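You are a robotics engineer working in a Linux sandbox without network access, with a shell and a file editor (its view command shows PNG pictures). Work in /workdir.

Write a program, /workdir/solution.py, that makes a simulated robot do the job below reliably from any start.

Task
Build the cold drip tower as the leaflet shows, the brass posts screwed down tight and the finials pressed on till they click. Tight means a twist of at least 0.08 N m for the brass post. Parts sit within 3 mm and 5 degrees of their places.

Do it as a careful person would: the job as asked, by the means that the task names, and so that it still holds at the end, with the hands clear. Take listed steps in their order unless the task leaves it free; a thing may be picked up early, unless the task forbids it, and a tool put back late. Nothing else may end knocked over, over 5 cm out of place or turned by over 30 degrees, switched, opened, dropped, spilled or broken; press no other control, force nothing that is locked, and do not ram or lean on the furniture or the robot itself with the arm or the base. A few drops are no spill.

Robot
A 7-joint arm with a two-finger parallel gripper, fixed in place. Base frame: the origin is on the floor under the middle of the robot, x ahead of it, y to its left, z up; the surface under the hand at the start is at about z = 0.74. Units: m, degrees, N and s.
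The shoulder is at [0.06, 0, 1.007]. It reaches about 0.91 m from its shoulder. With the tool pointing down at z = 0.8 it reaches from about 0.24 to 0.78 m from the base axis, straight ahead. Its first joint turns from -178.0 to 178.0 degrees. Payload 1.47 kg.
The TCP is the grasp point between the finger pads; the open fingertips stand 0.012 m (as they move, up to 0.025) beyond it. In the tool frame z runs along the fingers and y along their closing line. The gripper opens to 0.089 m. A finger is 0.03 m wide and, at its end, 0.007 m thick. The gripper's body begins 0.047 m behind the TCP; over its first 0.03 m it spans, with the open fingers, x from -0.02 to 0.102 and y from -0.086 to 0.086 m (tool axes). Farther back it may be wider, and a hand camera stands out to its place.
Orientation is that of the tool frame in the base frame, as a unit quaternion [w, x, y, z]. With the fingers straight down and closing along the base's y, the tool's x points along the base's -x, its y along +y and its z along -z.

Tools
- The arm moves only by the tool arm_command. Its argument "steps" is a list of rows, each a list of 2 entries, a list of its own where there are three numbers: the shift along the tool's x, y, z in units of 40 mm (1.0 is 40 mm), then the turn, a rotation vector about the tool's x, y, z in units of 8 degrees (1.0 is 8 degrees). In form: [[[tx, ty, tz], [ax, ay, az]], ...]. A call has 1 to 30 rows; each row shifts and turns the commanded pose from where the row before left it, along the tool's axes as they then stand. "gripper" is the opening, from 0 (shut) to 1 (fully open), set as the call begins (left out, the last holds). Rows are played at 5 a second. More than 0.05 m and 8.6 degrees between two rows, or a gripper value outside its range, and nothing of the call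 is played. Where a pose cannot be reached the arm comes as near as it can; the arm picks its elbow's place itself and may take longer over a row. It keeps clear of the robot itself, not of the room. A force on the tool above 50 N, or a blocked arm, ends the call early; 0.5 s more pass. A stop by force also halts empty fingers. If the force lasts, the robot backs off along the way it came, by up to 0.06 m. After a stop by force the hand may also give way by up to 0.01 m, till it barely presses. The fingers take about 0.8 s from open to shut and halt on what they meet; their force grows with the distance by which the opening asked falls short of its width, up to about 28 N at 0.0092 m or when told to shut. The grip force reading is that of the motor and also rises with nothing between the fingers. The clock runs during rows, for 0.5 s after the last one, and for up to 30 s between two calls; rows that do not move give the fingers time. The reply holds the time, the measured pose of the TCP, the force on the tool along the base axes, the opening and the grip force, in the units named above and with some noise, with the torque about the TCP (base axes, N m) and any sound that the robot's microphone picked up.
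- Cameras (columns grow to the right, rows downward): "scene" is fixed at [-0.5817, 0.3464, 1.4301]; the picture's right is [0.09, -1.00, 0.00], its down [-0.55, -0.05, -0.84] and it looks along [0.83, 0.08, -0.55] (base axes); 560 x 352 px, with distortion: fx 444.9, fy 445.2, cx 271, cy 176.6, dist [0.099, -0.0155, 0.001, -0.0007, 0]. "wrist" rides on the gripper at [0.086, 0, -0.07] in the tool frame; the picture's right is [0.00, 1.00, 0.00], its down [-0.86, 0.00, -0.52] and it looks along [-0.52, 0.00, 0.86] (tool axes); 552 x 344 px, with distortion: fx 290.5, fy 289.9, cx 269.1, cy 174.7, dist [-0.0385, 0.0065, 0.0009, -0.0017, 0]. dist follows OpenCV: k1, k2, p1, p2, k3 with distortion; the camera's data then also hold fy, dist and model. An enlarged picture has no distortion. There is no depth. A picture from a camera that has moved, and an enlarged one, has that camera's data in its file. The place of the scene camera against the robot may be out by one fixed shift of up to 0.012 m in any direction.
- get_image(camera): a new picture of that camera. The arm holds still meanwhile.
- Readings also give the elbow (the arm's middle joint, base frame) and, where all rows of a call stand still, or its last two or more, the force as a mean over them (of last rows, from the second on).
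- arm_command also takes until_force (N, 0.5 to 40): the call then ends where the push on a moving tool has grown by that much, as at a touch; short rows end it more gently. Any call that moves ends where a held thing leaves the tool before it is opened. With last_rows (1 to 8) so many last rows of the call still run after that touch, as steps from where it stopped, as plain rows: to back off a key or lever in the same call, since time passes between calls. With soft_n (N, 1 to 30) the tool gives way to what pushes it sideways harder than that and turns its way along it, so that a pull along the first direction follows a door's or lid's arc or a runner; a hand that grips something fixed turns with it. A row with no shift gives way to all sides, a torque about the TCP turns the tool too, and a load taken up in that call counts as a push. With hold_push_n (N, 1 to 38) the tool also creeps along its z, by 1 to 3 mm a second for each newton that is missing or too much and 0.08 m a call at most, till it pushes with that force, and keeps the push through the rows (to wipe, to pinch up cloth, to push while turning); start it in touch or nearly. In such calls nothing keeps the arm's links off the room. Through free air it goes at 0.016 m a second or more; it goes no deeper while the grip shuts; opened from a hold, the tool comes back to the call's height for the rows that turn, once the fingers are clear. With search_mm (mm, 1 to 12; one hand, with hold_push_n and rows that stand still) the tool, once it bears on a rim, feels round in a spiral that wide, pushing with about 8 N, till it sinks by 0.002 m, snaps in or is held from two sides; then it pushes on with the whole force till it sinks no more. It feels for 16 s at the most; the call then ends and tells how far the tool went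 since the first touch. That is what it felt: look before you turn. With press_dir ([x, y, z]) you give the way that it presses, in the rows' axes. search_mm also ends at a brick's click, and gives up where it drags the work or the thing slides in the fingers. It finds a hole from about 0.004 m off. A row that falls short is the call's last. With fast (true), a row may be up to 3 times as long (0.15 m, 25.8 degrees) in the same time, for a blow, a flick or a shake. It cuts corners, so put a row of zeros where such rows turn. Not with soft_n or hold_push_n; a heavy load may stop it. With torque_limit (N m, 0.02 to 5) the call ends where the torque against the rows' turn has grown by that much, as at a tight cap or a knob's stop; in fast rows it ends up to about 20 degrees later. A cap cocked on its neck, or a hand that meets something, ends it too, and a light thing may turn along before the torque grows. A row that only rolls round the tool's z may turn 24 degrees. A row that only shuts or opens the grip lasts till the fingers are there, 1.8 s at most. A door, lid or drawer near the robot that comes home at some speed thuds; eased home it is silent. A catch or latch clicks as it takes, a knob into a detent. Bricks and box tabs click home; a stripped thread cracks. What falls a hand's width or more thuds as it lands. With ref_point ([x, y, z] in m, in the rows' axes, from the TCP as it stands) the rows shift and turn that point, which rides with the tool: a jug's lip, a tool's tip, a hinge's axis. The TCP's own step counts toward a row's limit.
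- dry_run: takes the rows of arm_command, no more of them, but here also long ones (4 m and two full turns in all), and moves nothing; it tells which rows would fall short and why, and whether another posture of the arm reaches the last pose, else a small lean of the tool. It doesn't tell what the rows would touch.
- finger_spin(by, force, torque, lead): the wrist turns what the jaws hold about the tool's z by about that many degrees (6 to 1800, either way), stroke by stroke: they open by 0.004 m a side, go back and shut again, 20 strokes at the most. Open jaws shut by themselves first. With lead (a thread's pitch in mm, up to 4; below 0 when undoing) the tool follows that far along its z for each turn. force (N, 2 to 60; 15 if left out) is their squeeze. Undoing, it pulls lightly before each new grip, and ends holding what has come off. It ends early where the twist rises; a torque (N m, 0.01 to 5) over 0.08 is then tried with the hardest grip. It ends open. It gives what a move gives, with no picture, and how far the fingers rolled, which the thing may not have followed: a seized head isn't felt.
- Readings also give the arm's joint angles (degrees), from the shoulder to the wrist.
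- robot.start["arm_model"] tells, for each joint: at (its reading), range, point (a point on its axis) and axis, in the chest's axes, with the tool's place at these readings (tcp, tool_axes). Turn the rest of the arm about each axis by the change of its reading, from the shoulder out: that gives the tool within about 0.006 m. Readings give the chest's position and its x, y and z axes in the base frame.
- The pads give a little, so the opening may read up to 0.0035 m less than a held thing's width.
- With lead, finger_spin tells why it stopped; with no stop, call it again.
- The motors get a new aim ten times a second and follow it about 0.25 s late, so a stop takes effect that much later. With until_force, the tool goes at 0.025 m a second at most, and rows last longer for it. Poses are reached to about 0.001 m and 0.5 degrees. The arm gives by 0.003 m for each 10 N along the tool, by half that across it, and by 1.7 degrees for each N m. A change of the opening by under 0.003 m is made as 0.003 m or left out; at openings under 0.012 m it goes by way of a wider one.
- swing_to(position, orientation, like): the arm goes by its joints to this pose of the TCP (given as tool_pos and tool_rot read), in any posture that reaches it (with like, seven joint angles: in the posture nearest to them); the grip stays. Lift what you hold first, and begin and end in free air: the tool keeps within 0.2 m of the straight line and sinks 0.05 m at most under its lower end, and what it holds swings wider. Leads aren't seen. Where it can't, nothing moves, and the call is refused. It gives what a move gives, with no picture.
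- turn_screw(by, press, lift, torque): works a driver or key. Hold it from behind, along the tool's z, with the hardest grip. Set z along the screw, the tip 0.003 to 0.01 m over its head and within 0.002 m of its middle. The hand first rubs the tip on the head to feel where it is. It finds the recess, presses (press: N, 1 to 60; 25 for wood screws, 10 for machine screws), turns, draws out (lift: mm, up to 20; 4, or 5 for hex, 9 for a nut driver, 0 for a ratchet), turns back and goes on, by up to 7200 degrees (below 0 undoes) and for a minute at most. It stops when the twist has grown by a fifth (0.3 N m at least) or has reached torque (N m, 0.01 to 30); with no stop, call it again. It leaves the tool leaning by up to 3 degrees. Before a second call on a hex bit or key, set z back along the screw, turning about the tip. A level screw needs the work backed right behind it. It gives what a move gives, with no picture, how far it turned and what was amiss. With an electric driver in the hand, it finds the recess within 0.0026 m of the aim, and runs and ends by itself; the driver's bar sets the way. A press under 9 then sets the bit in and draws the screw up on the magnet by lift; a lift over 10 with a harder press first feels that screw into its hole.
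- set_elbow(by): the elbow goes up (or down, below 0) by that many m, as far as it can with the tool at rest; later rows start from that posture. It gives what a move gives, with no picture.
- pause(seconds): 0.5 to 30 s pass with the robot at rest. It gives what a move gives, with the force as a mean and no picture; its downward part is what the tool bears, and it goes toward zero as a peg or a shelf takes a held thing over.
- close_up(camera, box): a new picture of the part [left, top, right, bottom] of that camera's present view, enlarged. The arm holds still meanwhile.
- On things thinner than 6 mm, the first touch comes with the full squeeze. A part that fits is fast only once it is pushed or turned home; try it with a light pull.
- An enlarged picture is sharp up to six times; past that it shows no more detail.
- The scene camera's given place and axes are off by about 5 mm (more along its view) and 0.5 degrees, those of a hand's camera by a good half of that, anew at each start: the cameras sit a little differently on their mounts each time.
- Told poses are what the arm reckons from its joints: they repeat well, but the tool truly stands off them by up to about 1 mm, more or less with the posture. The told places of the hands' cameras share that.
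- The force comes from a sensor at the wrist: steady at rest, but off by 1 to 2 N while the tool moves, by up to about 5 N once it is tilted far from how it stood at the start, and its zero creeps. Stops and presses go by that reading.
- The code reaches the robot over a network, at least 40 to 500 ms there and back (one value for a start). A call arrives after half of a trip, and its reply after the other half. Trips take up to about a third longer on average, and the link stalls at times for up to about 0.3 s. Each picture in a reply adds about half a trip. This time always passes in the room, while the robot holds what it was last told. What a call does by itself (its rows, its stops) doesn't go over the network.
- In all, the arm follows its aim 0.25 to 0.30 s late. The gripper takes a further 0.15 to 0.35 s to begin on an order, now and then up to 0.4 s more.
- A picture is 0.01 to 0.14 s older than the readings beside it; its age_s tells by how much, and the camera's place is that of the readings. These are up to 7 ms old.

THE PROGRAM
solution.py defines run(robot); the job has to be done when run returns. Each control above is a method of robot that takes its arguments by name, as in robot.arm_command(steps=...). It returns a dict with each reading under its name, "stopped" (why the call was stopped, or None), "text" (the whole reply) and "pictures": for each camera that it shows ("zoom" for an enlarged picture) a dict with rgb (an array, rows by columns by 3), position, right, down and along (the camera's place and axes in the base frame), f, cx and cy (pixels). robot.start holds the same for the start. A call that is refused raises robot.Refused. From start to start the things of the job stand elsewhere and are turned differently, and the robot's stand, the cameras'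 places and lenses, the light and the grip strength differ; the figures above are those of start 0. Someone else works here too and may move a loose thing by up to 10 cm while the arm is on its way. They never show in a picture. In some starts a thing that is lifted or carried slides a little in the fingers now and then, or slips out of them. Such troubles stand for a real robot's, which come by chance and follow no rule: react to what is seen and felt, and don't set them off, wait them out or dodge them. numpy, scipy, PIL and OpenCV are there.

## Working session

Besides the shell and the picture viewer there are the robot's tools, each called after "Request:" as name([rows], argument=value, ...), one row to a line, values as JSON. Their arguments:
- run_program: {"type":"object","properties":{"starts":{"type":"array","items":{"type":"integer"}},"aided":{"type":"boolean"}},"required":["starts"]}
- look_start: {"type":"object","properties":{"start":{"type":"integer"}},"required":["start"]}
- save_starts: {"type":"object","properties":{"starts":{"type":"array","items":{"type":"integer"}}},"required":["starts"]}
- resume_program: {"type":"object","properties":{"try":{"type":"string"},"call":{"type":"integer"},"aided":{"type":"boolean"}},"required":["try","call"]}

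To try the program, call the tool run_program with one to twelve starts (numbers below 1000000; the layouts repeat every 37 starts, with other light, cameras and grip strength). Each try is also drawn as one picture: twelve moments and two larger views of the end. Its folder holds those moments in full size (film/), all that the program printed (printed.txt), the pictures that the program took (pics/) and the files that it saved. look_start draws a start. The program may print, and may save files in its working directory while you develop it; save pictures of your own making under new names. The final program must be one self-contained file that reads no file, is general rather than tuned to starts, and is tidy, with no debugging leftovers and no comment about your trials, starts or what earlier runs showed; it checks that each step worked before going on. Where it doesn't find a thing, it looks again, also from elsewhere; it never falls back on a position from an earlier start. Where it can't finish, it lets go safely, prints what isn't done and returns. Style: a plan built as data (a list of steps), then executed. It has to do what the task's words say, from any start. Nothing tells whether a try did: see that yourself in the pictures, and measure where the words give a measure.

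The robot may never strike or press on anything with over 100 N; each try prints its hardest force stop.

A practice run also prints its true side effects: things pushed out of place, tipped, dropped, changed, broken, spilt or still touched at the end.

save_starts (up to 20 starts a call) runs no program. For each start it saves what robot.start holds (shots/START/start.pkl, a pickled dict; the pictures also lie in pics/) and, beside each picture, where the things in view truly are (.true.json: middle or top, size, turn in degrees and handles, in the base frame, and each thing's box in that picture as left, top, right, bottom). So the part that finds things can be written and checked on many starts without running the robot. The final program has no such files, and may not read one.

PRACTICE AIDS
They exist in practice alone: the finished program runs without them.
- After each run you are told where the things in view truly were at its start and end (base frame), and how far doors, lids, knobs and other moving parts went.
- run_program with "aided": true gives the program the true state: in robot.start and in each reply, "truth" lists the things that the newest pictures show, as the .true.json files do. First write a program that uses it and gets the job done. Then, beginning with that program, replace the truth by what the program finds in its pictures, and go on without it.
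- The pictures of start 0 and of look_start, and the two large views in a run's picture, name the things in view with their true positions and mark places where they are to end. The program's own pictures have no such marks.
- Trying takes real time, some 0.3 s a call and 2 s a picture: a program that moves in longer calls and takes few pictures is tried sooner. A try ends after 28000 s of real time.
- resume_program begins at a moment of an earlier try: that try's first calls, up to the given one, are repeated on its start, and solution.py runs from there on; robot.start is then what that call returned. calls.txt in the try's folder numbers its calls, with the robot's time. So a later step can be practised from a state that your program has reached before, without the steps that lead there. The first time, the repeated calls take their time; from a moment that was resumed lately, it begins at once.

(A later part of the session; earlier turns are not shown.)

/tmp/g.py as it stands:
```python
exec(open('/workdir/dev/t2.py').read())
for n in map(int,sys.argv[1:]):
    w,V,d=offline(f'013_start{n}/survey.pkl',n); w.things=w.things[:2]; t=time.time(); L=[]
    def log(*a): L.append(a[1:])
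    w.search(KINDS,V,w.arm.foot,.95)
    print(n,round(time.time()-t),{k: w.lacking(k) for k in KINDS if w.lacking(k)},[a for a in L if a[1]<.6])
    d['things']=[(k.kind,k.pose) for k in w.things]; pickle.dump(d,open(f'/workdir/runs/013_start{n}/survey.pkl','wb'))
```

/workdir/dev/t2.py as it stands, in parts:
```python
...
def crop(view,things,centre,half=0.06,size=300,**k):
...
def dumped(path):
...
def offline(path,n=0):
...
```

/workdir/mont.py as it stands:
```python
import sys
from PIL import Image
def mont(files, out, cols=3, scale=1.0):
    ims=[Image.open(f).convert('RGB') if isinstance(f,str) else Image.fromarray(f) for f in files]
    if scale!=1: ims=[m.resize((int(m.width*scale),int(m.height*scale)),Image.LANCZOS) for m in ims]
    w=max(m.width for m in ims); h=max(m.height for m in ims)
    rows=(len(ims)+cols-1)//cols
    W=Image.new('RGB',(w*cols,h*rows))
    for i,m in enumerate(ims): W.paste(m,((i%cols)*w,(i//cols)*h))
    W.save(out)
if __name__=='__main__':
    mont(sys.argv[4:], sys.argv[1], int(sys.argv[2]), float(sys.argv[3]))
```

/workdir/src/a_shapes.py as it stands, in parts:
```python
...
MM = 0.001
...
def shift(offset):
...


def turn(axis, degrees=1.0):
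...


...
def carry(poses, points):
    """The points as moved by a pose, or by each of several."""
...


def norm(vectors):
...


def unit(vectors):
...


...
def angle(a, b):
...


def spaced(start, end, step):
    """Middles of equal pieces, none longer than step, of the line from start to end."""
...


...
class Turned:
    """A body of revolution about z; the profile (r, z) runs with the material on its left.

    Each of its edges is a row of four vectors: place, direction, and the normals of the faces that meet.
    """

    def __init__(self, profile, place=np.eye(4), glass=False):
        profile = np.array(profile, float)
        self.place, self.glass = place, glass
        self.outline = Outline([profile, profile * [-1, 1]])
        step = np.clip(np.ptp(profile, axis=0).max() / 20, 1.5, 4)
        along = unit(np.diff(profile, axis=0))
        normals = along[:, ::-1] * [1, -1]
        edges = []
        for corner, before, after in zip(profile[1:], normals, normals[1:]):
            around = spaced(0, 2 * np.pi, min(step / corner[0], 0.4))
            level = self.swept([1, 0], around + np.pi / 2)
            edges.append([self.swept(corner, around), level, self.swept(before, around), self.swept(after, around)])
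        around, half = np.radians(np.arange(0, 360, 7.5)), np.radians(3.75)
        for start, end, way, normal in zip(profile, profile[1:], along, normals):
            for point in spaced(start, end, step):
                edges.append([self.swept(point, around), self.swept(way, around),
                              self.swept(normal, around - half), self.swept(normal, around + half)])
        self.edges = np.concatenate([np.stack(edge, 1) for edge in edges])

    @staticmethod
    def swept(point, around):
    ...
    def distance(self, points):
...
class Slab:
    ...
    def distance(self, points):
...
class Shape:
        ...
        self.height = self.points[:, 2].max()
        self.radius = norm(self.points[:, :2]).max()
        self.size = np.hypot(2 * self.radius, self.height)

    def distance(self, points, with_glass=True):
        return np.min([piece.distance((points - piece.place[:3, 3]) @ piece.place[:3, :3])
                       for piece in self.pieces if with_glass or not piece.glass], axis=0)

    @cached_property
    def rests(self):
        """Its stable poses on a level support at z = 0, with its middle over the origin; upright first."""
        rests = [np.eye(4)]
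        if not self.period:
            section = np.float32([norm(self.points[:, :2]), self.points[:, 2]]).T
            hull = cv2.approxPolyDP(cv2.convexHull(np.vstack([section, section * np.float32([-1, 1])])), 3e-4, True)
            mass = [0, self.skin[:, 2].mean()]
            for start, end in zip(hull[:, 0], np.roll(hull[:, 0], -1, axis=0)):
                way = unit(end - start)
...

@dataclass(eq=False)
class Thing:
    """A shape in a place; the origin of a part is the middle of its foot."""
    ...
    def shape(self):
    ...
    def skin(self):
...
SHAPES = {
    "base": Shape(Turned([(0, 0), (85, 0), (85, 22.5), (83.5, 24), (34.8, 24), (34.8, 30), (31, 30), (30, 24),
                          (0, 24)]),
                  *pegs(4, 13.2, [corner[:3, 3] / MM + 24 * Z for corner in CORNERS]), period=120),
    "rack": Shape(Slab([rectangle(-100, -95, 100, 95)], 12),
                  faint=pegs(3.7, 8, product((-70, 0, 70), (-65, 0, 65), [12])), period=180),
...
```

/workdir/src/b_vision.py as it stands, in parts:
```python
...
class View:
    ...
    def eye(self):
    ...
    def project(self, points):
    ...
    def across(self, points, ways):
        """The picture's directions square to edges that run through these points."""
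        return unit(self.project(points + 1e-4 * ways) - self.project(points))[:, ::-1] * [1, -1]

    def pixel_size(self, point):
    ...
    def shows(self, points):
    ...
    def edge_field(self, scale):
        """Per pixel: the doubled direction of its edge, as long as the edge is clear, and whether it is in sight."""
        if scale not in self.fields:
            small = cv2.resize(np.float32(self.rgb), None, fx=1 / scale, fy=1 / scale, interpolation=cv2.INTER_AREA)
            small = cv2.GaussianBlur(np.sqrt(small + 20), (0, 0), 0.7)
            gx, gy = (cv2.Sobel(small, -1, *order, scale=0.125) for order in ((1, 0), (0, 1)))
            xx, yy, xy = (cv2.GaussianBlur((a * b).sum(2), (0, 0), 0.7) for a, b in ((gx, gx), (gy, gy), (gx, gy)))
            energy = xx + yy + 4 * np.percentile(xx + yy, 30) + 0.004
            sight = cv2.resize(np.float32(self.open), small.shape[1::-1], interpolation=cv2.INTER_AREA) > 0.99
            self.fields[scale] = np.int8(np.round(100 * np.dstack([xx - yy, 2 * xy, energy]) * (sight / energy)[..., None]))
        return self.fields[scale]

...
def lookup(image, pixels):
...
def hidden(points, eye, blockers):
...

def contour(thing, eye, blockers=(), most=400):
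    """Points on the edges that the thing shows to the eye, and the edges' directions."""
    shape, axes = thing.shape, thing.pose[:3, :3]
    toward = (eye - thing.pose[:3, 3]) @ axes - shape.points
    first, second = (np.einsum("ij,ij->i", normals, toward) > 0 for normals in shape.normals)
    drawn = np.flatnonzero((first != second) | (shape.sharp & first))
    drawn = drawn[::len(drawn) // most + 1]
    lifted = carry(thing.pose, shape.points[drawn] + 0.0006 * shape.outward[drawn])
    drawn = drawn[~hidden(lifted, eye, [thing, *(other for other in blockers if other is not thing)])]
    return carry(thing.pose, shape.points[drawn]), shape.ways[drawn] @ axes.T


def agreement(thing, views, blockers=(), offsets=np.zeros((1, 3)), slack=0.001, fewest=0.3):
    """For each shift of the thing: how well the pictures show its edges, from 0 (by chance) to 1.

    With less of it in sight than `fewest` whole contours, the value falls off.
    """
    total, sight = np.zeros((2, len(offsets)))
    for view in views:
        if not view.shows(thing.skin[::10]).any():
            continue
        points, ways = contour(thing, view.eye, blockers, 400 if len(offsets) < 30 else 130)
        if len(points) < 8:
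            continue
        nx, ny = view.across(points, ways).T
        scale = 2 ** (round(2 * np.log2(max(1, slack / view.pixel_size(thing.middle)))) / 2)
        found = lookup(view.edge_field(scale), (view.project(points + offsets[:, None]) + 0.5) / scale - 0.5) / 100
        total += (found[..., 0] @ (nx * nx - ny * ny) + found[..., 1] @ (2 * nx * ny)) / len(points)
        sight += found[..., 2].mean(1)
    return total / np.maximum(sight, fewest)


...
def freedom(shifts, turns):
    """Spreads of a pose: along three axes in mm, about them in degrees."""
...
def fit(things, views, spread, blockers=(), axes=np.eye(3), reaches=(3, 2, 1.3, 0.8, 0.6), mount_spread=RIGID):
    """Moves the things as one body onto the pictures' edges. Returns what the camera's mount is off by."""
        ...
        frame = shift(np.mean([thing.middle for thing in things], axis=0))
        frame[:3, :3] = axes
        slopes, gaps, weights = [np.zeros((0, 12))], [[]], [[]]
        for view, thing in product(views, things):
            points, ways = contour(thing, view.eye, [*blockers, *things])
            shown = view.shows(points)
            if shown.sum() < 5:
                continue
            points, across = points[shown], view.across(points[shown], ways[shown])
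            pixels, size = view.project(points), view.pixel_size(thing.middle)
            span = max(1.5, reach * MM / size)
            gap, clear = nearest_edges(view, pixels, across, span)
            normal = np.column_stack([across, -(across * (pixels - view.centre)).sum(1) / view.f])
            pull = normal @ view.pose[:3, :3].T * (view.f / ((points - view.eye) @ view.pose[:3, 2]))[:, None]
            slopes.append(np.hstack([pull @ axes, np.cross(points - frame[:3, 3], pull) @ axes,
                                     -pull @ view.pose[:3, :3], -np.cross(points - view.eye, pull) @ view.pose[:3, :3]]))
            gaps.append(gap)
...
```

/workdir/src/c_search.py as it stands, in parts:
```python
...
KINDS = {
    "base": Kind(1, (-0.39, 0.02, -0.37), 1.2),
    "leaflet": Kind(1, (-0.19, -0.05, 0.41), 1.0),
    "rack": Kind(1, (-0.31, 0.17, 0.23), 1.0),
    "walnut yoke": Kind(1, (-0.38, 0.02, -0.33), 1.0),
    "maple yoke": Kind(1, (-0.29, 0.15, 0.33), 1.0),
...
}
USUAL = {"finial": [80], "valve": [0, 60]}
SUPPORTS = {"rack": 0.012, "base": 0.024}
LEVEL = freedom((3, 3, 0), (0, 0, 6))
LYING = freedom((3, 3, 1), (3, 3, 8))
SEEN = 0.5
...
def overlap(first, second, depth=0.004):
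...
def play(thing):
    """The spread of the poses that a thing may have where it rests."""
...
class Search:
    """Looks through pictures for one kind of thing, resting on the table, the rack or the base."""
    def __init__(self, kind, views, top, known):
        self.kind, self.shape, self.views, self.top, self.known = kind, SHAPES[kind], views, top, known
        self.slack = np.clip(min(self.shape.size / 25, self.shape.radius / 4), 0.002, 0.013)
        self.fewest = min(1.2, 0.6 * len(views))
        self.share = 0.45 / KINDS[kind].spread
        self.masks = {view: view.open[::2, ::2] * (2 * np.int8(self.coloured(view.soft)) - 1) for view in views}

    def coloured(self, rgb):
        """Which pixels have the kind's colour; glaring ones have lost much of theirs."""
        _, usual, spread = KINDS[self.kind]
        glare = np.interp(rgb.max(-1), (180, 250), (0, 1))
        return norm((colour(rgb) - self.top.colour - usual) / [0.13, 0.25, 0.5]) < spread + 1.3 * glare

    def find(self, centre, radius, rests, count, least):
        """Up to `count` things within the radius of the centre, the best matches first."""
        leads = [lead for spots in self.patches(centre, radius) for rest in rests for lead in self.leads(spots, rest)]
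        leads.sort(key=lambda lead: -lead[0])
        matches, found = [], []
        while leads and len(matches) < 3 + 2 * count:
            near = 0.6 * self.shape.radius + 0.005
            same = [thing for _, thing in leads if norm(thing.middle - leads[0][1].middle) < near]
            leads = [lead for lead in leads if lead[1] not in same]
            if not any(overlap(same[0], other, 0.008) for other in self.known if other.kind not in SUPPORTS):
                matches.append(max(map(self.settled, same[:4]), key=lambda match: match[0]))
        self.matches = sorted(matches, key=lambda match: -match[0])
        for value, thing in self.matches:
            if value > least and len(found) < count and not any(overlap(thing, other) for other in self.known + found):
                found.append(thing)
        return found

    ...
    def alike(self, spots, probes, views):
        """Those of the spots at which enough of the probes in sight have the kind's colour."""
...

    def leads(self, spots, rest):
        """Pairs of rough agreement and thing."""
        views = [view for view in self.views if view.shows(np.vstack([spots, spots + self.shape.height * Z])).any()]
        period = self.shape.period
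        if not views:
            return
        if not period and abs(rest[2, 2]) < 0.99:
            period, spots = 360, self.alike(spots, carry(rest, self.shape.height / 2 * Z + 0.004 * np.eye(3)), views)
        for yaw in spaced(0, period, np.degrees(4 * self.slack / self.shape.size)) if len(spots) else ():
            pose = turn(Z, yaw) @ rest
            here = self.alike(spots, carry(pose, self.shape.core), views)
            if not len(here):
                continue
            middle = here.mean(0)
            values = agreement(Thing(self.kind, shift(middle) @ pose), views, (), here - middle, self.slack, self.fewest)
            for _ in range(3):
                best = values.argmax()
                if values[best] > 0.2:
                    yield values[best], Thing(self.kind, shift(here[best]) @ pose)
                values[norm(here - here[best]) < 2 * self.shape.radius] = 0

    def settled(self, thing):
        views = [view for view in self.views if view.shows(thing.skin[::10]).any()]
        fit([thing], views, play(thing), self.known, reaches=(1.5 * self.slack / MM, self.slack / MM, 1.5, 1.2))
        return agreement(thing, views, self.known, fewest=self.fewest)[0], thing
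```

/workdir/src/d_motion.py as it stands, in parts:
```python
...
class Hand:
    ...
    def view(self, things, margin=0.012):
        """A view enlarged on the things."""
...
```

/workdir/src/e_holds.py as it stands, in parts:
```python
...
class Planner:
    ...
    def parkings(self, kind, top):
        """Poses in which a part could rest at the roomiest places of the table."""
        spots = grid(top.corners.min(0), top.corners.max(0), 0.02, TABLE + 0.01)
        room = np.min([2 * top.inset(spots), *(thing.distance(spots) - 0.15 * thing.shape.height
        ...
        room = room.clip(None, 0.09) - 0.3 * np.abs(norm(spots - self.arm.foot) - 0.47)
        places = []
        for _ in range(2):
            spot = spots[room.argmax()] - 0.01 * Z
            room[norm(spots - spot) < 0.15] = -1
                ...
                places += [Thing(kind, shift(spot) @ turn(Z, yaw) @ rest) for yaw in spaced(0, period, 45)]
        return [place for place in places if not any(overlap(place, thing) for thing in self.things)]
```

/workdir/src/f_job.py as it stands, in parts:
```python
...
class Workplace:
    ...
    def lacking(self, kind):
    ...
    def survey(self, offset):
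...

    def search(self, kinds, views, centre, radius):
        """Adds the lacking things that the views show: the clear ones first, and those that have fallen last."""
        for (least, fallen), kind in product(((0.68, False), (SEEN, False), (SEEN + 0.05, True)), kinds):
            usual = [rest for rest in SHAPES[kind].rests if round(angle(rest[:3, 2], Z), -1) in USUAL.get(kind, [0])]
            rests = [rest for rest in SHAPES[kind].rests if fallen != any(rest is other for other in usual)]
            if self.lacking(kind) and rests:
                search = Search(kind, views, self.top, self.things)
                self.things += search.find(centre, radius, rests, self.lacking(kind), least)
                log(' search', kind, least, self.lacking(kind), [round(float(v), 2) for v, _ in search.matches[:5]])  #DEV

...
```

View /tmp/m.png

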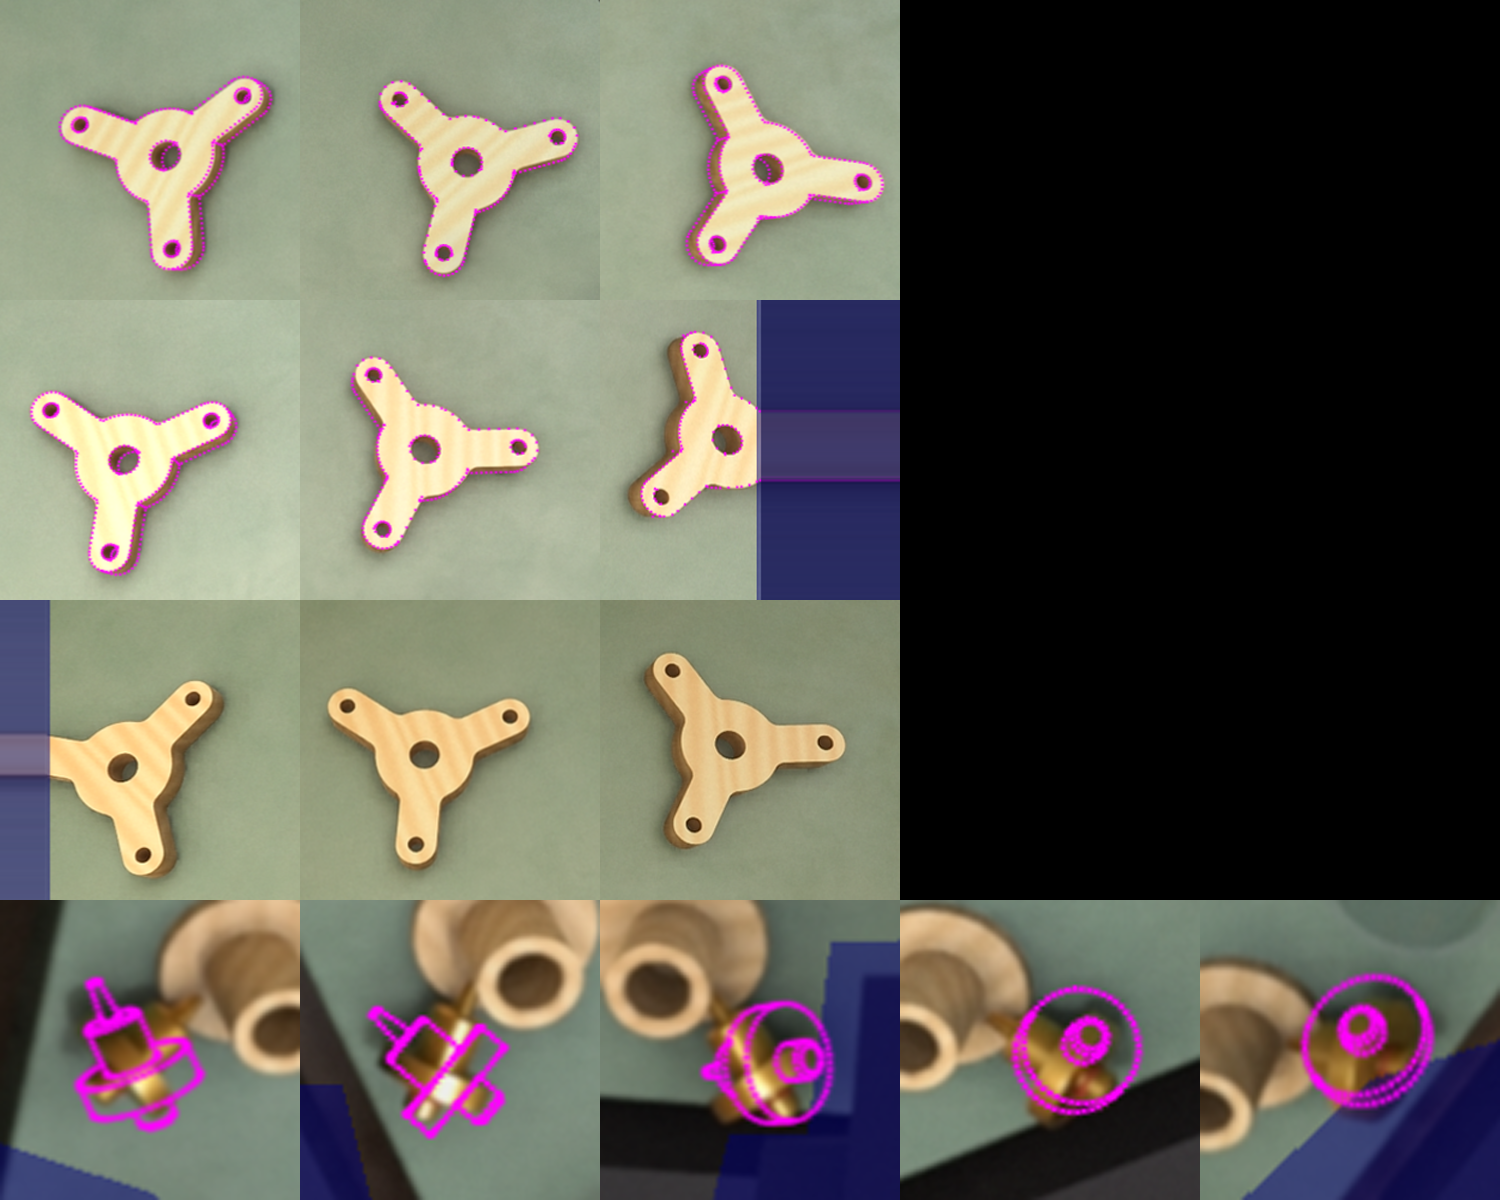

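```bash
cd /workdir && python3 - <<'E'
p='src/c_search.py'; s=open(p).read()
s=s.replace("[0.13, 0.25, 0.5]","[0.13, 0.25, 0.7]").replace("0.45 / KINDS","0.38 / KINDS")
s=s.replace("""        fit([thing], views, play(thing), self.known, reaches=(1.5 * self.slack / MM, self.slack / MM, 1.5, 1.2))
""","""        fit([thing], views, 2 * play(thing), self.known, reaches=np.geomspace(1.5 * self.slack / MM, 1.2, 7))
""")
s=s.replace("LEVEL = freedom((3, 3, 0), (0, 0, 6))\nLYING = freedom((3, 3, 1), (3, 3, 8))","LEVEL = freedom((2, 2, 0), (0, 0, 4))\nLYING = freedom((2, 2, 0.7), (3, 3, 5))")
s=s.replace('''USUAL = {"finial": [80], "valve": [0, 60]}\n''','''USUAL_TILTS = {"finial": [84], "valve": [0, 60]}\n''')
open(p,'w').write(s)
p='src/a_shapes.py'; s=open(p).read()
a=s.index("    @cached_property\n    def rests"); b=s.index("@dataclass(eq=False)\nclass Thing")
s=s[:a]+'''    def resting(self, tilt):
        """Its pose on a level support at z = 0, with its middle over the origin."""
        pose = turn(Y, tilt) @ shift(-self.height / 2 * Z)
        return shift(-carry(pose, self.points)[:, 2].min() * Z) @ pose

    @cached_property
    def stable_tilts(self):
        """The tilts at which it stays on a level support; upright comes first."""
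        tilts = [0]
        if not self.period:
            section = np.float32([norm(self.points[:, :2]), self.points[:, 2]]).T
            hull = cv2.approxPolyDP(cv2.convexHull(np.vstack([section, section * np.float32([-1, 1])])), 3e-4, True)
            mass = [0, self.skin[:, 2].mean()]
            for start, end in zip(hull[:, 0], np.roll(hull[:, 0], -1, axis=0)):
                way = unit(end - start)
                tilt = np.degrees(np.arctan2(abs(way[1]), way[0]))
                footing = min(way @ (mass - start), way @ (end - mass))
                if way[1] > -0.01 and way[0] < 0.99 and footing > 0.1 * self.resting(tilt)[2, 3]:
                    tilts.append(tilt)
        return tilts

    def yaws(self, tilt, step):
        """Turns about the vertical, `step` apart, that give all the ways it can look at that tilt."""
        return spaced(0, self.period or (360 if 1 < tilt < 179 else 0), step)


'''+s[b:]
open(p,'w').write(s)
p='src/c_search.py'; s=open(p).read()
s=s.replace("def find(self, centre, radius, rests, count, least):","def find(self, centre, radius, tilts, count, least):").replace("for rest in rests for lead in self.leads(spots, rest)]","for tilt in tilts for lead in self.leads(spots, tilt)]")
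a=s.index("    def leads("); b=s.index("            pose = turn(Z, yaw) @ rest")
s=s[:a]+'''    def leads(self, spots, tilt):
        """Pairs of rough agreement and thing."""
        views = [view for view in self.views if view.shows(np.vstack([spots, spots + self.shape.height * Z])).any()]
        rest, yaws = self.shape.resting(tilt), self.shape.yaws(tilt, np.degrees(4 * self.slack / self.shape.size))
        if views and tilt and len(yaws) > 1:
            spots = self.alike(spots, carry(rest, self.shape.height / 2 * Z + 0.004 * np.eye(3)), views)
        for yaw in yaws if views and len(spots) else ():
'''+s[b:]
open(p,'w').write(s)
p='src/e_holds.py'; s=open(p).read()
a=s.index("            for rest in SHAPES[kind].rests"); b=s.index("        return [place for place in places")
s=s[:a]+'''            places += [Thing(kind, shift(spot) @ turn(Z, yaw) @ shape.resting(tilt))
                       for tilt in shape.stable_tilts[kind == "valve":] for yaw in shape.yaws(tilt, 45)]
'''+s[b:]
s=s.replace("        places = []\n","        shape, places = SHAPES[kind], []\n")
open(p,'w').write(s)
p='src/f_job.py'; s=open(p).read()
a=s.index("    def search("); b=s.index("                log(' search'")
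s=s[:a]+'''    def search(self, kinds, views, centre, radius):
        """Adds the lacking things that the views show: the clear ones first, those that have fallen or lean last."""
        for (least, unusual), kind in product(((0.68, 0), (0.58, 0), (0.58, 1), (0.58, 2), (SEEN, 0)), kinds):
            tilts = [USUAL_TILTS.get(kind, [0]), SHAPES[kind].stable_tilts, range(12, 180, 12)][unusual]
            if self.lacking(kind) and not (unusual and (SHAPES[kind].period or kind == "cup")):
                search = Search(kind, views, self.top, self.things)
                self.things += search.find(centre, radius, tilts, self.lacking(kind), least)
'''+s[b:]
s=s.replace("log(' search', kind, least,","log(' search', kind, least, unusual,")
open(p,'w').write(s)
E
sed -i 's/if a\[1\]<.6/if a[1]<.68 or a[3]/' /tmp/g.py
cat >> /tmp/g.py <<'E'
    print([(k.kind,(k.middle*1000).round(1),angle(k.pose[:3,2],Z).round(),agreement(k,V,w.things).round(2)) for k in w.things if k.kind in ('finial','valve')])
E
python3 /tmp/g.py 0 3 > /tmp/o1 & python3 /tmp/g.py 1 10 > /tmp/o2; wait; cat /tmp/o1 /tmp/o2
```

```text
0 46 {} []
[('valve', array([173.3, 320. , 764.5]), np.float64(0.0), array([0.75])), ('finial', array([187.9, 425.3, 750.1]), np.float64(83.0), array([0.8])), ('finial', array([ 73.3, 371.8, 750. ]), np.float64(81.0), array([0.77])), ('finial', array([209.7, 764.1, 750. ]), np.float64(79.0), array([0.71]))]
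3 59 {} [('finial', 0.68, 0, 1, [0.81, 0.8, 0.63, 0.57, 0.53]), ('finial', 0.58, 0, 0, [0.63, 0.57, 0.47, 0.4, 0.24])]
[('valve', array([493.4, 475.8, 764.5]), np.float64(0.0), array([0.86])), ('finial', array([425.2, 581.8, 750.3]), np.float64(85.0), array([0.81])), ('finial', array([102.9, 447.4, 750.5]), np.float64(83.0), array([0.8])), ('finial', array([484. , 487.4, 748.7]), np.float64(81.0), array([0.57]))]
1 246 {'valve': 1} [('brew cylinder', 0.68, 0, 1, [0.67, 0.29, 0.19, 0.16, 0.16]), ('valve', 0.68, 0, 1, [0.23, 0.23, 0.23, 0.22, 0.2]), ('finial', 0.68, 0, 1, [0.78, 0.69, 0.67, 0.52, 0.31]), ('brew cylinder', 0.58, 0, 0, [0.67, 0.29, 0.16, 0.15, 0.12]), ('valve', 0.58, 0, 1, [0.23, 0.22, 0.2, 0.19, 0.18]), ('finial', 0.58, 0, 0, [0.67, 0.52, 0.31, 0.25, 0.23]), ('valve', 0.58, 1, 1, [0.27, 0.23, 0.22, 0.19, 0.19]), ('valve', 0.58, 2, 1, [0.28, 0.27, 0.26, 0.24, 0.21]), ('valve', 0.5, 0, 1, [0.23, 0.22, 0.22, 0.19, 0.18])]
[('finial', array([238.4, 360.2, 750. ]), np.float64(79.0), array([0.78])), ('finial', array([579.1, 339.4, 748.9]), np.float64(82.0), array([0.69])), ('finial', array([408.1, 153.4, 749.9]), np.float64(85.0), array([0.67]))]
10 63 {} [('brass post', 0.68, 0, 2, [0.7, 0.67, 0.66, 0.25, 0.24]), ('brass post', 0.58, 0, 0, [0.67, 0.66, 0.25, 0.24, 0.21])]
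[('valve', array([537. , 395.6, 764.5]), np.float64(0.0), array([0.83])), ('finial', array([367.5, 186.3, 749. ]), np.float64(86.0), array([0.75])), ('finial', array([334.8, 640.7, 749.6]), np.float64(73.0), array([0.75])), ('finial', array([305.9, 684.5, 749. ]), np.float64(82.0), array([0.64]))]
```

```bash
cd /workdir && cat > /tmp/d.py <<'E'
exec(open('/workdir/dev/t2.py').read())
ims=[]
for n,kind,p,h in ((1,'valve',[0.222, 0.084, 0.756],.04),(3,'finial',[0.181, 0.463, 0.754],.03)):
    w,V,d=offline(f'013_start{n}/survey.pkl',n); K=[k for k in w.things if k.kind!=kind]; p=np.array(p); sh=SHAPES[kind]
    S=[v for v in V if v.shows(np.array([p])).any()]
    off=np.array(list(product(*[np.arange(-4,5,2)*MM]*3)))
    R=[]
    for yaw,tilt in product(range(0,360,10),range(50,131,10)):
        t=Thing(kind,shift(p)@turn(Z,yaw)@turn(Y,tilt)@shift(-sh.height/2*Z)); a=agreement(t,S,(),off,.002); R.append((a.max(),yaw,tilt,off[a.argmax()],t))
    a,yaw,tilt,o,t=max(R,key=lambda r:r[0]); t.pose=shift(o)@t.pose; fit([t],S,2*LYING,K)
    print(a,yaw,tilt,o,agreement(t,S,K),t.middle,angle(t.pose[:3,2],Z),t.skin[:,2].min(),[k.kind for k in K if overlap(k,t)],[round(k.distance(t.skin).min(),4) for k in K if k.kind in('cup','rack')])
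    row=[crop(v,[t],p,h,blockers=K) for v in S][:5]; ims+=row+[np.zeros((300,300,3),np.uint8)]*(5-len(row))
mont(ims,'/tmp/m.png',5)
E
python3 /tmp/d.py
```

```text
0.20888496330946027 160 120 [ 0.002 -0.004 -0.004] [0.1478] [0.2239 0.0799 0.7523] 119.14210231148766 0.72864518146686 [] [np.float64(0.0995), np.float64(-0.0005)]
0.5668727500957914 350 50 [-0.002  0.002  0.   ] [0.6535] [0.1783 0.4648 0.7557] 39.892064717575266 0.7397313896248284 [] [np.float64(0.0063), np.float64(0.0998)]
```

View /tmp/m.png

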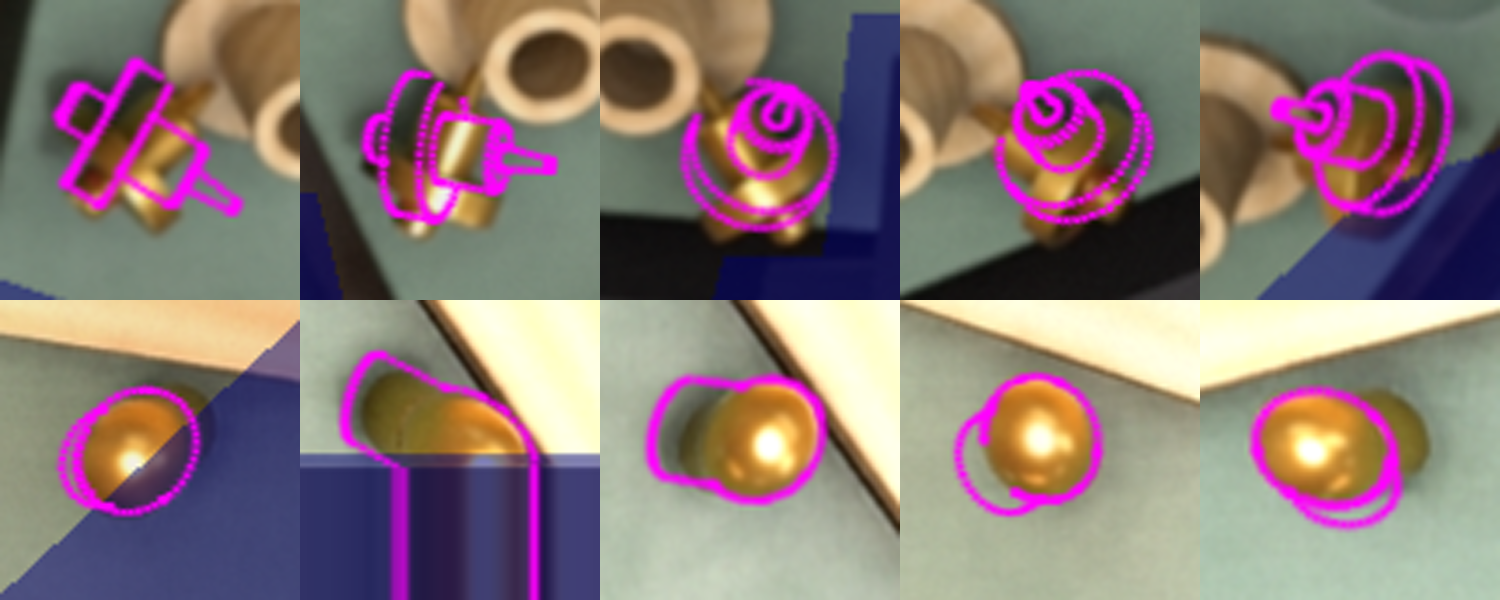

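```bash
cd /workdir && cat > /tmp/d.py <<'E'
exec(open('/workdir/dev/t2.py').read())
ims=[]
for n,kind,p,h in ((1,'valve',[0.222, 0.084, 0.756],.04),):
    w,V,d=offline(f'013_start{n}/survey.pkl',n); K=[k for k in w.things if k.kind!=kind]; p=np.array(p); sh=SHAPES[kind]
    print([(k.kind,k.middle) for k in K if k.kind in ('cup','brew cylinder','water cylinder')])
    S=[v for v in V if v.shows(np.array([p])).any()]
    off=np.array(list(product(*[np.arange(-12,13,2)*MM]*2,[-.002,.002])))
    for v in S:
        R=[]
        for yaw,tilt in product(range(0,360,10),(71,)):
            t=Thing(kind,shift(p)@turn(Z,yaw)@turn(Y,tilt)@shift(-sh.height/2*Z)); a=agreement(t,[v],(),off,.002); R.append((a.max(),yaw,tilt,off[a.argmax()],t))
        a,yaw,tilt,o,t=max(R,key=lambda r:r[0]); t.pose=shift(o)@t.pose; fit([t],[v],2*LYING,K)
        print(a,yaw,tilt,o,agreement(t,[v],K),t.middle,angle(t.pose[:3,2],Z),v.eye)
        ims.append(crop(v,[t],p,h,blockers=K))
mont(ims,'/tmp/m.png',5)
E
python3 /tmp/d.py
```

```text
[('cup', array([0.2537, 0.1113, 0.7585])), ('water cylinder', array([0.2382, 0.2692, 0.774 ])), ('brew cylinder', array([ 0.2474, -0.0315,  0.7743]))]
0.3593395899721384 120 71 [-0.012  0.     0.002] [0.2621] [0.2111 0.0834 0.7581] 75.77163227955752 [0.023  0.4369 1.2068]
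0.3659580161415918 310 71 [-0.01   0.002  0.002] [0.3457] [0.2114 0.0857 0.7581] 66.44015290487421 [0.2463 0.3971 1.2074]
0.40878208395797094 130 71 [ 0.    -0.012  0.002] [0.2665] [0.2216 0.0739 0.7579] 66.74815765636133 [0.4965 0.0371 1.2072]
0.31699140683688165 320 71 [-0.01  -0.01  -0.002] [0.1878] [0.2118 0.0731 0.754 ] 73.62958518269832 [ 0.4568 -0.186   1.2072]
0.3716975636708283 280 71 [-0.012 -0.004  0.002] [0.3308] [0.2092 0.0816 0.7582] 73.79882255466731 [ 0.3109 -0.3592  1.2066]
```

View /tmp/m.png

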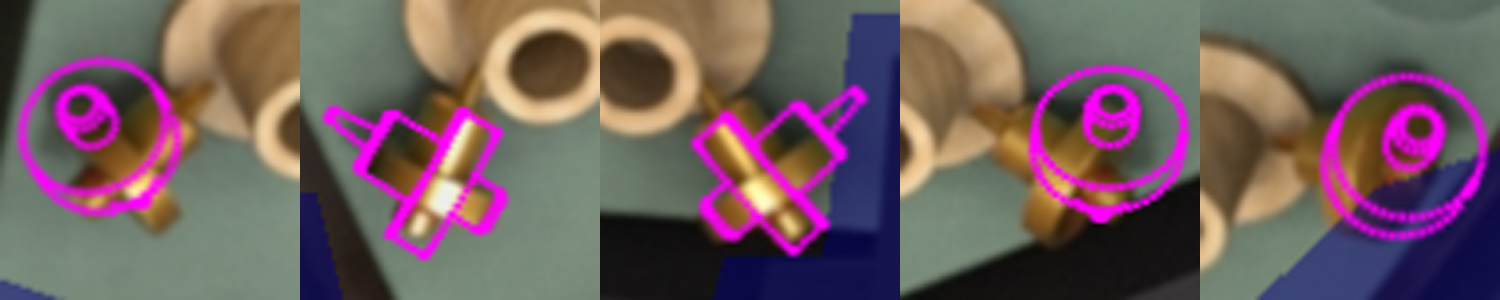

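```bash
cd /workdir && cat > /tmp/d.py <<'E'
exec(open('/workdir/dev/t2.py').read())
ims=[];raw=[]
for n,kind,p,h in ((1,'valve',[0.222, 0.084, 0.756],.04),):
    w,V,d=offline(f'013_start{n}/survey.pkl',n); K=[k for k in w.things if k.kind!=kind]; p=np.array(p); sh=SHAPES[kind]
    S=[v for v in V if v.shows(np.array([p])).any()]
    t=Thing(kind,shift(p)@turn(Z,222)@turn(Y,71)@shift(-sh.height/2*Z)); fit([t],S,LEVEL,K)
    for v in S:
        print(agreement(t,[v],K),t.middle)
        m=crop(v,[],p,h); raw.append(m.copy())
        u0=v.project(p[None])[0]; k=150/int(h/v.pixel_size(p))
        for u in v.project(contour(t,v.eye,K)[0]): cv2.circle(m,tuple(np.int32((u-u0)*k+150)),1,(255,0,255),-1)
        ims.append(m)
mont(raw+ims,'/tmp/m.png',5)
E
python3 /tmp/d.py
```

```text
[0.3636] [0.2205 0.085  0.756 ]
[0.3403] [0.2205 0.085  0.756 ]
[0.3509] [0.2205 0.085  0.756 ]
[0.3884] [0.2205 0.085  0.756 ]
[0.4488] [0.2205 0.085  0.756 ]
```

View /tmp/m.png

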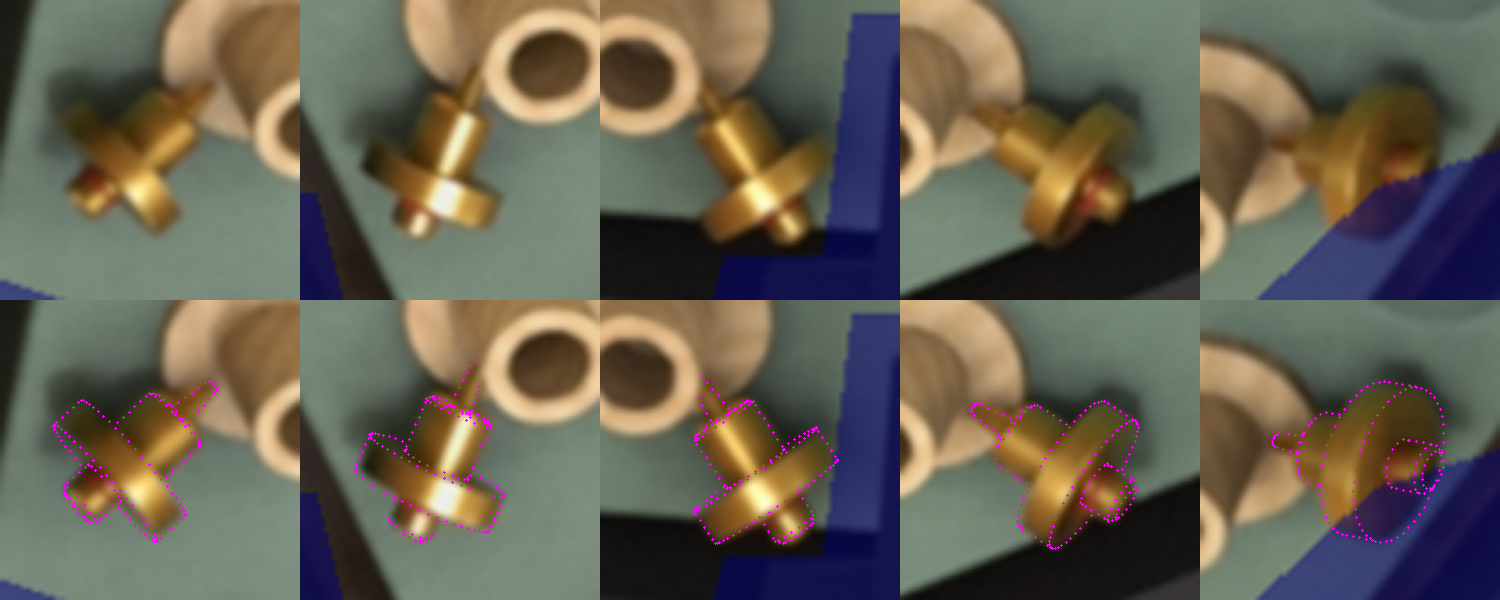

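```bash
cd /workdir && python3 - <<'E'
p='src/a_shapes.py'; s=open(p).read()
s=s.replace("Each of its edges is a row of four vectors: place, direction, and the normals of the faces that meet.","Each short piece of its edges is a row of four vectors: place, run, and the normals of the faces that meet.")
s=s.replace("level = self.swept([1, 0], around + np.pi / 2)","level = self.swept([2 * np.pi * corner[0] / len(around), 0], around + np.pi / 2)")
s=s.replace("""        for start, end, way, normal in zip(profile, profile[1:], along, normals):
            for point in spaced(start, end, step):
                edges.append([self.swept(point, around), self.swept(way, around),
""","""        for start, end, normal in zip(profile, profile[1:], normals):
            points = spaced(start, end, step)
            for point in points:
                edges.append([self.swept(point, around), self.swept((end - start) / len(points), around),
""")
s=s.replace("""        along = unit(np.diff(profile, axis=0))
        normals = along[:, ::-1] * [1, -1]
""","""        normals = unit(np.diff(profile, axis=0))[:, ::-1] * [1, -1]
""")
s=s.replace("""                for point in spaced(start, end, step):
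                    edges.append([point, unit(end - start), normal, -Z])
                    edges.append([point + thickness * Z, unit(end - start), normal, Z])
                edges += [[start + z * Z, Z, before, normal] for z in spaced(0, thickness, step)]
""","""                points, heights = spaced(start, end, step), spaced(0, thickness, step)
                for point in points:
                    edges.append([point, (end - start) / len(points), normal, -Z])
                    edges.append([point + thickness * Z, (end - start) / len(points), normal, Z])
                edges += [[start + z * Z, thickness / len(heights) * Z, before, normal] for z in heights]
""")
open(p,'w').write(s)
p='src/b_vision.py'; s=open(p).read()
s=s.replace('''        """The picture's directions square to edges that run through these points."""
        return unit(self.project(points + 1e-4 * ways) - self.project(points))[:, ::-1] * [1, -1]
''','''        """Vectors in the picture, square to the edges that run through these points and as long as they look."""
        return (self.project(points + MM * ways) - self.project(points))[:, ::-1] * [1, -1]
''')
s=s.replace("points, across = points[shown], view.across(points[shown], ways[shown])","points, across = points[shown], unit(view.across(points[shown], ways[shown]))")
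a=s.index("        nx, ny = view.across"); b=s.index("    return total / np.maximum")
s=s[:a]+'''        across, pixels = view.across(points, ways), view.project(points + offsets[:, None])
        (nx, ny), weights = unit(across).T, norm(across) / norm(across).sum() * lookup(view.open, pixels)
        scale = 2 ** (round(2 * np.log2(max(1, slack / view.pixel_size(thing.middle)))) / 2)
        doubled_x, doubled_y, clear = np.moveaxis(lookup(view.edge_field(scale), (pixels + 0.5) / scale - 0.5), -1, 0)
        total += (weights * (doubled_x * (nx * nx - ny * ny) + doubled_y * (2 * nx * ny))).sum(1) / 100
        sight += (weights * clear).sum(1) / 100
'''+s[b:]
s=s.replace("""            small = cv2.GaussianBlur(np.sqrt(small + 20), (0, 0), 0.7)
""","""            small = cv2.GaussianBlur(np.sqrt(small + 20), (0, 0), 0.7)
            small -= ALPHA * small.mean(2, keepdims=True)
""").replace("+ 0.004\n","+ FLOOR\n")
open(p,'w').write(s)
E
cat > /tmp/h.py <<'E'
exec(open('/workdir/dev/t2.py').read())
from collections import defaultdict
np.set_printoptions(precision=2)
W=[dumped(f'013_start{n}/survey.pkl')[:2] for n in (1,6,8,10)]
W[0][1].append(Thing('valve',shift([0.2205,0.085,0.756])@turn(Z,222)@turn(Y,71)@shift(-.0245*Z)))
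for ALPHA,FLOOR in ((0,.004),(.5,.002),(.7,.001),(.85,.0005)):
    S=defaultdict(list);F=defaultdict(list)
    for V,K in W:
        for v in V: v.fields={}
        for k in K:
            S[k.kind].append(agreement(k,V,K)[0])
            if k.kind in('finial','valve'):
                F[k.kind].append(max(agreement(Thing(k.kind,shift(k.middle)@turn(Z,y)@shift(-k.middle)@k.pose),V,(),np.array(list(product((-.004,-.002,0,.002,.004),repeat=3)))).max() for y in (90,180,270)) if k.pose[2,2]<.9 else 0)
    print(ALPHA,' '.join(f'{k[:7]}:{min(s):.2f}/{np.mean(s):.2f}' for k,s in S.items()),{k:np.round(max(f),2) for k,f in F.items()})
E
python3 /tmp/h.py
```

```text
0 leaflet:0.68/0.72 base:0.89/0.91 rack:0.92/0.94 walnut :0.78/0.82 maple y:0.73/0.84 spreade:0.93/0.96 flask:0.76/0.77 cup:0.87/0.88 lid:0.84/0.87 water c:0.71/0.74 sieve:0.85/0.87 black p:0.78/0.83 brass p:0.68/0.77 finial:0.65/0.72 brew cy:0.55/0.61 valve:0.40/0.70 {'finial': np.float64(0.72), 'valve': np.float64(0.12)}
0.5 leaflet:0.68/0.72 base:0.90/0.92 rack:0.92/0.94 walnut :0.80/0.84 maple y:0.73/0.84 spreade:0.93/0.95 flask:0.76/0.78 cup:0.87/0.88 lid:0.86/0.89 water c:0.72/0.75 sieve:0.83/0.86 black p:0.78/0.83 brass p:0.70/0.78 finial:0.68/0.76 brew cy:0.55/0.62 valve:0.42/0.72 {'finial': np.float64(0.75), 'valve': np.float64(0.12)}
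0.7 leaflet:0.67/0.71 base:0.90/0.92 rack:0.91/0.93 walnut :0.82/0.85 maple y:0.74/0.84 spreade:0.92/0.95 flask:0.75/0.78 cup:0.87/0.88 lid:0.87/0.89 water c:0.73/0.76 sieve:0.82/0.84 black p:0.77/0.82 brass p:0.70/0.78 finial:0.69/0.78 brew cy:0.56/0.62 valve:0.43/0.73 {'finial': np.float64(0.78), 'valve': np.float64(0.12)}
0.85 leaflet:0.65/0.70 base:0.90/0.92 rack:0.90/0.92 walnut :0.82/0.85 maple y:0.74/0.84 spreade:0.92/0.94 flask:0.74/0.77 cup:0.85/0.86 lid:0.88/0.89 water c:0.72/0.75 sieve:0.77/0.80 black p:0.75/0.81 brass p:0.71/0.78 finial:0.69/0.79 brew cy:0.55/0.61 valve:0.42/0.72 {'finial': np.float64(0.8), 'valve': np.float64(0.11)}
```

```bash
cd /workdir && cat > /tmp/d.py <<'E'
exec(open('/workdir/dev/t2.py').read())
ALPHA,FLOOR=.6,.0015
ims=[]
V,K,d=dumped('013_start1/survey.pkl'); t=Thing('valve',shift([0.2205,0.085,0.756])@turn(Z,222)@turn(Y,71)@shift(-.0245*Z)); p=t.middle; h=.035
S=[v for v in V if v.shows(np.array([p])).any()]
fit([t],S,2*LYING,K); print(t.middle,angle(t.pose[:3,2],Z),agreement(t,S,K))
for v in S[:4]:
    m=crop(v,[],p,h,size=450); u0=v.project(p[None])[0]; k=225/int(h/v.pixel_size(p))
    P,Wy=contour(t,v.eye,K); A=v.across(P,Wy); nx,ny=unit(A).T; f=lookup(v.edge_field(1),v.project(P))/100; val=f[:,0]*(nx*nx-ny*ny)+f[:,1]*2*nx*ny
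    for u,a,x in zip(v.project(P),A,val):
        c=(u-u0)*k+225; e=a[::-1]*[1,-1]*k/2
        cv2.line(m,tuple(np.int32(c-e)),tuple(np.int32(c+e)),(0,255,0) if x>.5 else (0,0,255) if x>0 else (255,0,0),2)
    ims.append(m)
mont(ims,'/tmp/m.png',4)
E
python3 /tmp/d.py
```

```text
[0.2205 0.0851 0.756 ] 72.044564607782 [0.4329]
```

View /tmp/m.png

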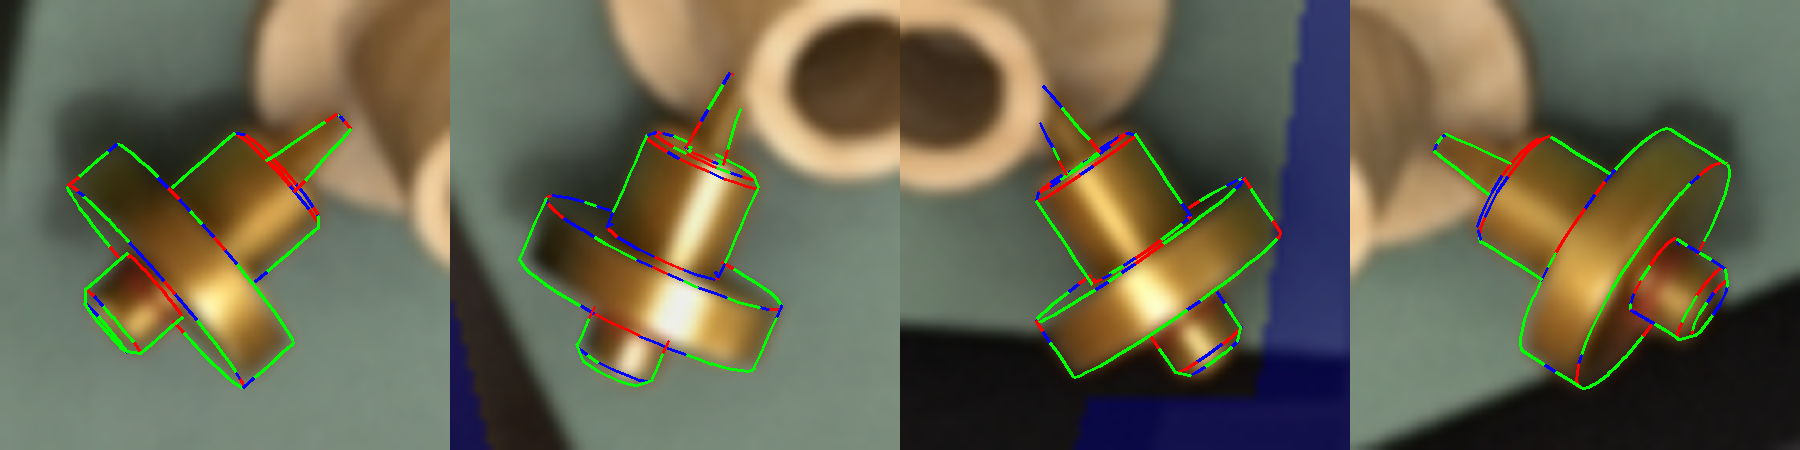

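```bash
cd /workdir && python3 - <<'E'
p='src/b_vision.py'; s=open(p).read()
a=s.index("def contour("); b=s.index("def agreement(")
s=s[:a]+'''def contour(thing, eye, blockers=(), most=400):
    """Points on the edges that the thing shows to the eye, and the edges' runs; those within its outline count less."""
    shape, axes = thing.shape, thing.pose[:3, :3]
    toward = (eye - thing.pose[:3, 3]) @ axes - shape.points
    first, second = (np.einsum("ij,ij->i", normals, toward) > 0 for normals in shape.normals)
    drawn = np.flatnonzero((first != second) | (shape.sharp & first))
    drawn = drawn[::len(drawn) // most + 1]
    lifted = carry(thing.pose, shape.points[drawn] + 0.0006 * shape.outward[drawn])
    seen = ~hidden(lifted, eye, [thing, *(other for other in blockers if other is not thing)])
    drawn, lifted = drawn[seen], lifted[seen]
    inner = (first & second)[drawn] | hidden(lifted, 2 * lifted - eye, [thing])
    return carry(thing.pose, shape.points[drawn]), shape.ways[drawn] @ axes.T * np.where(inner, INNER, 1)[:, None]


'''+s[b:]
open(p,'w').write(s)
s=open('/tmp/h.py').read()
s=s.replace("for ALPHA,FLOOR in ((0,.004),(.5,.002),(.7,.001),(.85,.0005)):","ALPHA,FLOOR=.6,.0015\nfor INNER in (.5,.3,.15):").replace("print(ALPHA,","print(INNER,")
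s=s.replace("{k:np.round(max(f),2) for k,f in F.items()}","np.array(S['finial']),np.array(F['finial'])")
open('/tmp/h.py','w').write(s)
E
python3 /tmp/h.py
```

```text
0.5 leaflet:0.67/0.71 base:0.91/0.93 rack:0.92/0.94 walnut :0.81/0.85 maple y:0.74/0.85 spreade:0.93/0.95 flask:0.81/0.83 cup:0.88/0.89 lid:0.88/0.90 water c:0.74/0.76 sieve:0.81/0.84 black p:0.81/0.85 brass p:0.74/0.81 finial:0.71/0.78 brew cy:0.57/0.63 valve:0.50/0.76 [0.86 0.73 0.82 0.73 0.84 0.73 0.89 0.72 0.72 0.81 0.84 0.71] [0.67 0.79 0.76 0.72 0.67 0.7  0.68 0.75 0.61 0.58 0.68 0.79]
0.3 leaflet:0.67/0.71 base:0.91/0.93 rack:0.92/0.94 walnut :0.82/0.85 maple y:0.74/0.85 spreade:0.93/0.95 flask:0.85/0.87 cup:0.88/0.89 lid:0.89/0.91 water c:0.74/0.77 sieve:0.79/0.83 black p:0.83/0.87 brass p:0.76/0.83 finial:0.72/0.79 brew cy:0.58/0.63 valve:0.55/0.79 [0.86 0.73 0.84 0.74 0.85 0.72 0.9  0.72 0.74 0.82 0.84 0.72] [0.68 0.8  0.77 0.76 0.68 0.72 0.7  0.79 0.63 0.61 0.68 0.81]
0.15 leaflet:0.67/0.71 base:0.92/0.94 rack:0.92/0.93 walnut :0.82/0.85 maple y:0.74/0.85 spreade:0.93/0.95 flask:0.88/0.90 cup:0.88/0.90 lid:0.90/0.92 water c:0.74/0.77 sieve:0.78/0.81 black p:0.84/0.88 brass p:0.78/0.84 finial:0.72/0.80 brew cy:0.58/0.64 valve:0.60/0.81 [0.86 0.73 0.87 0.74 0.85 0.72 0.9  0.72 0.76 0.83 0.85 0.73] [0.69 0.82 0.77 0.79 0.69 0.75 0.71 0.82 0.64 0.65 0.68 0.84]
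```

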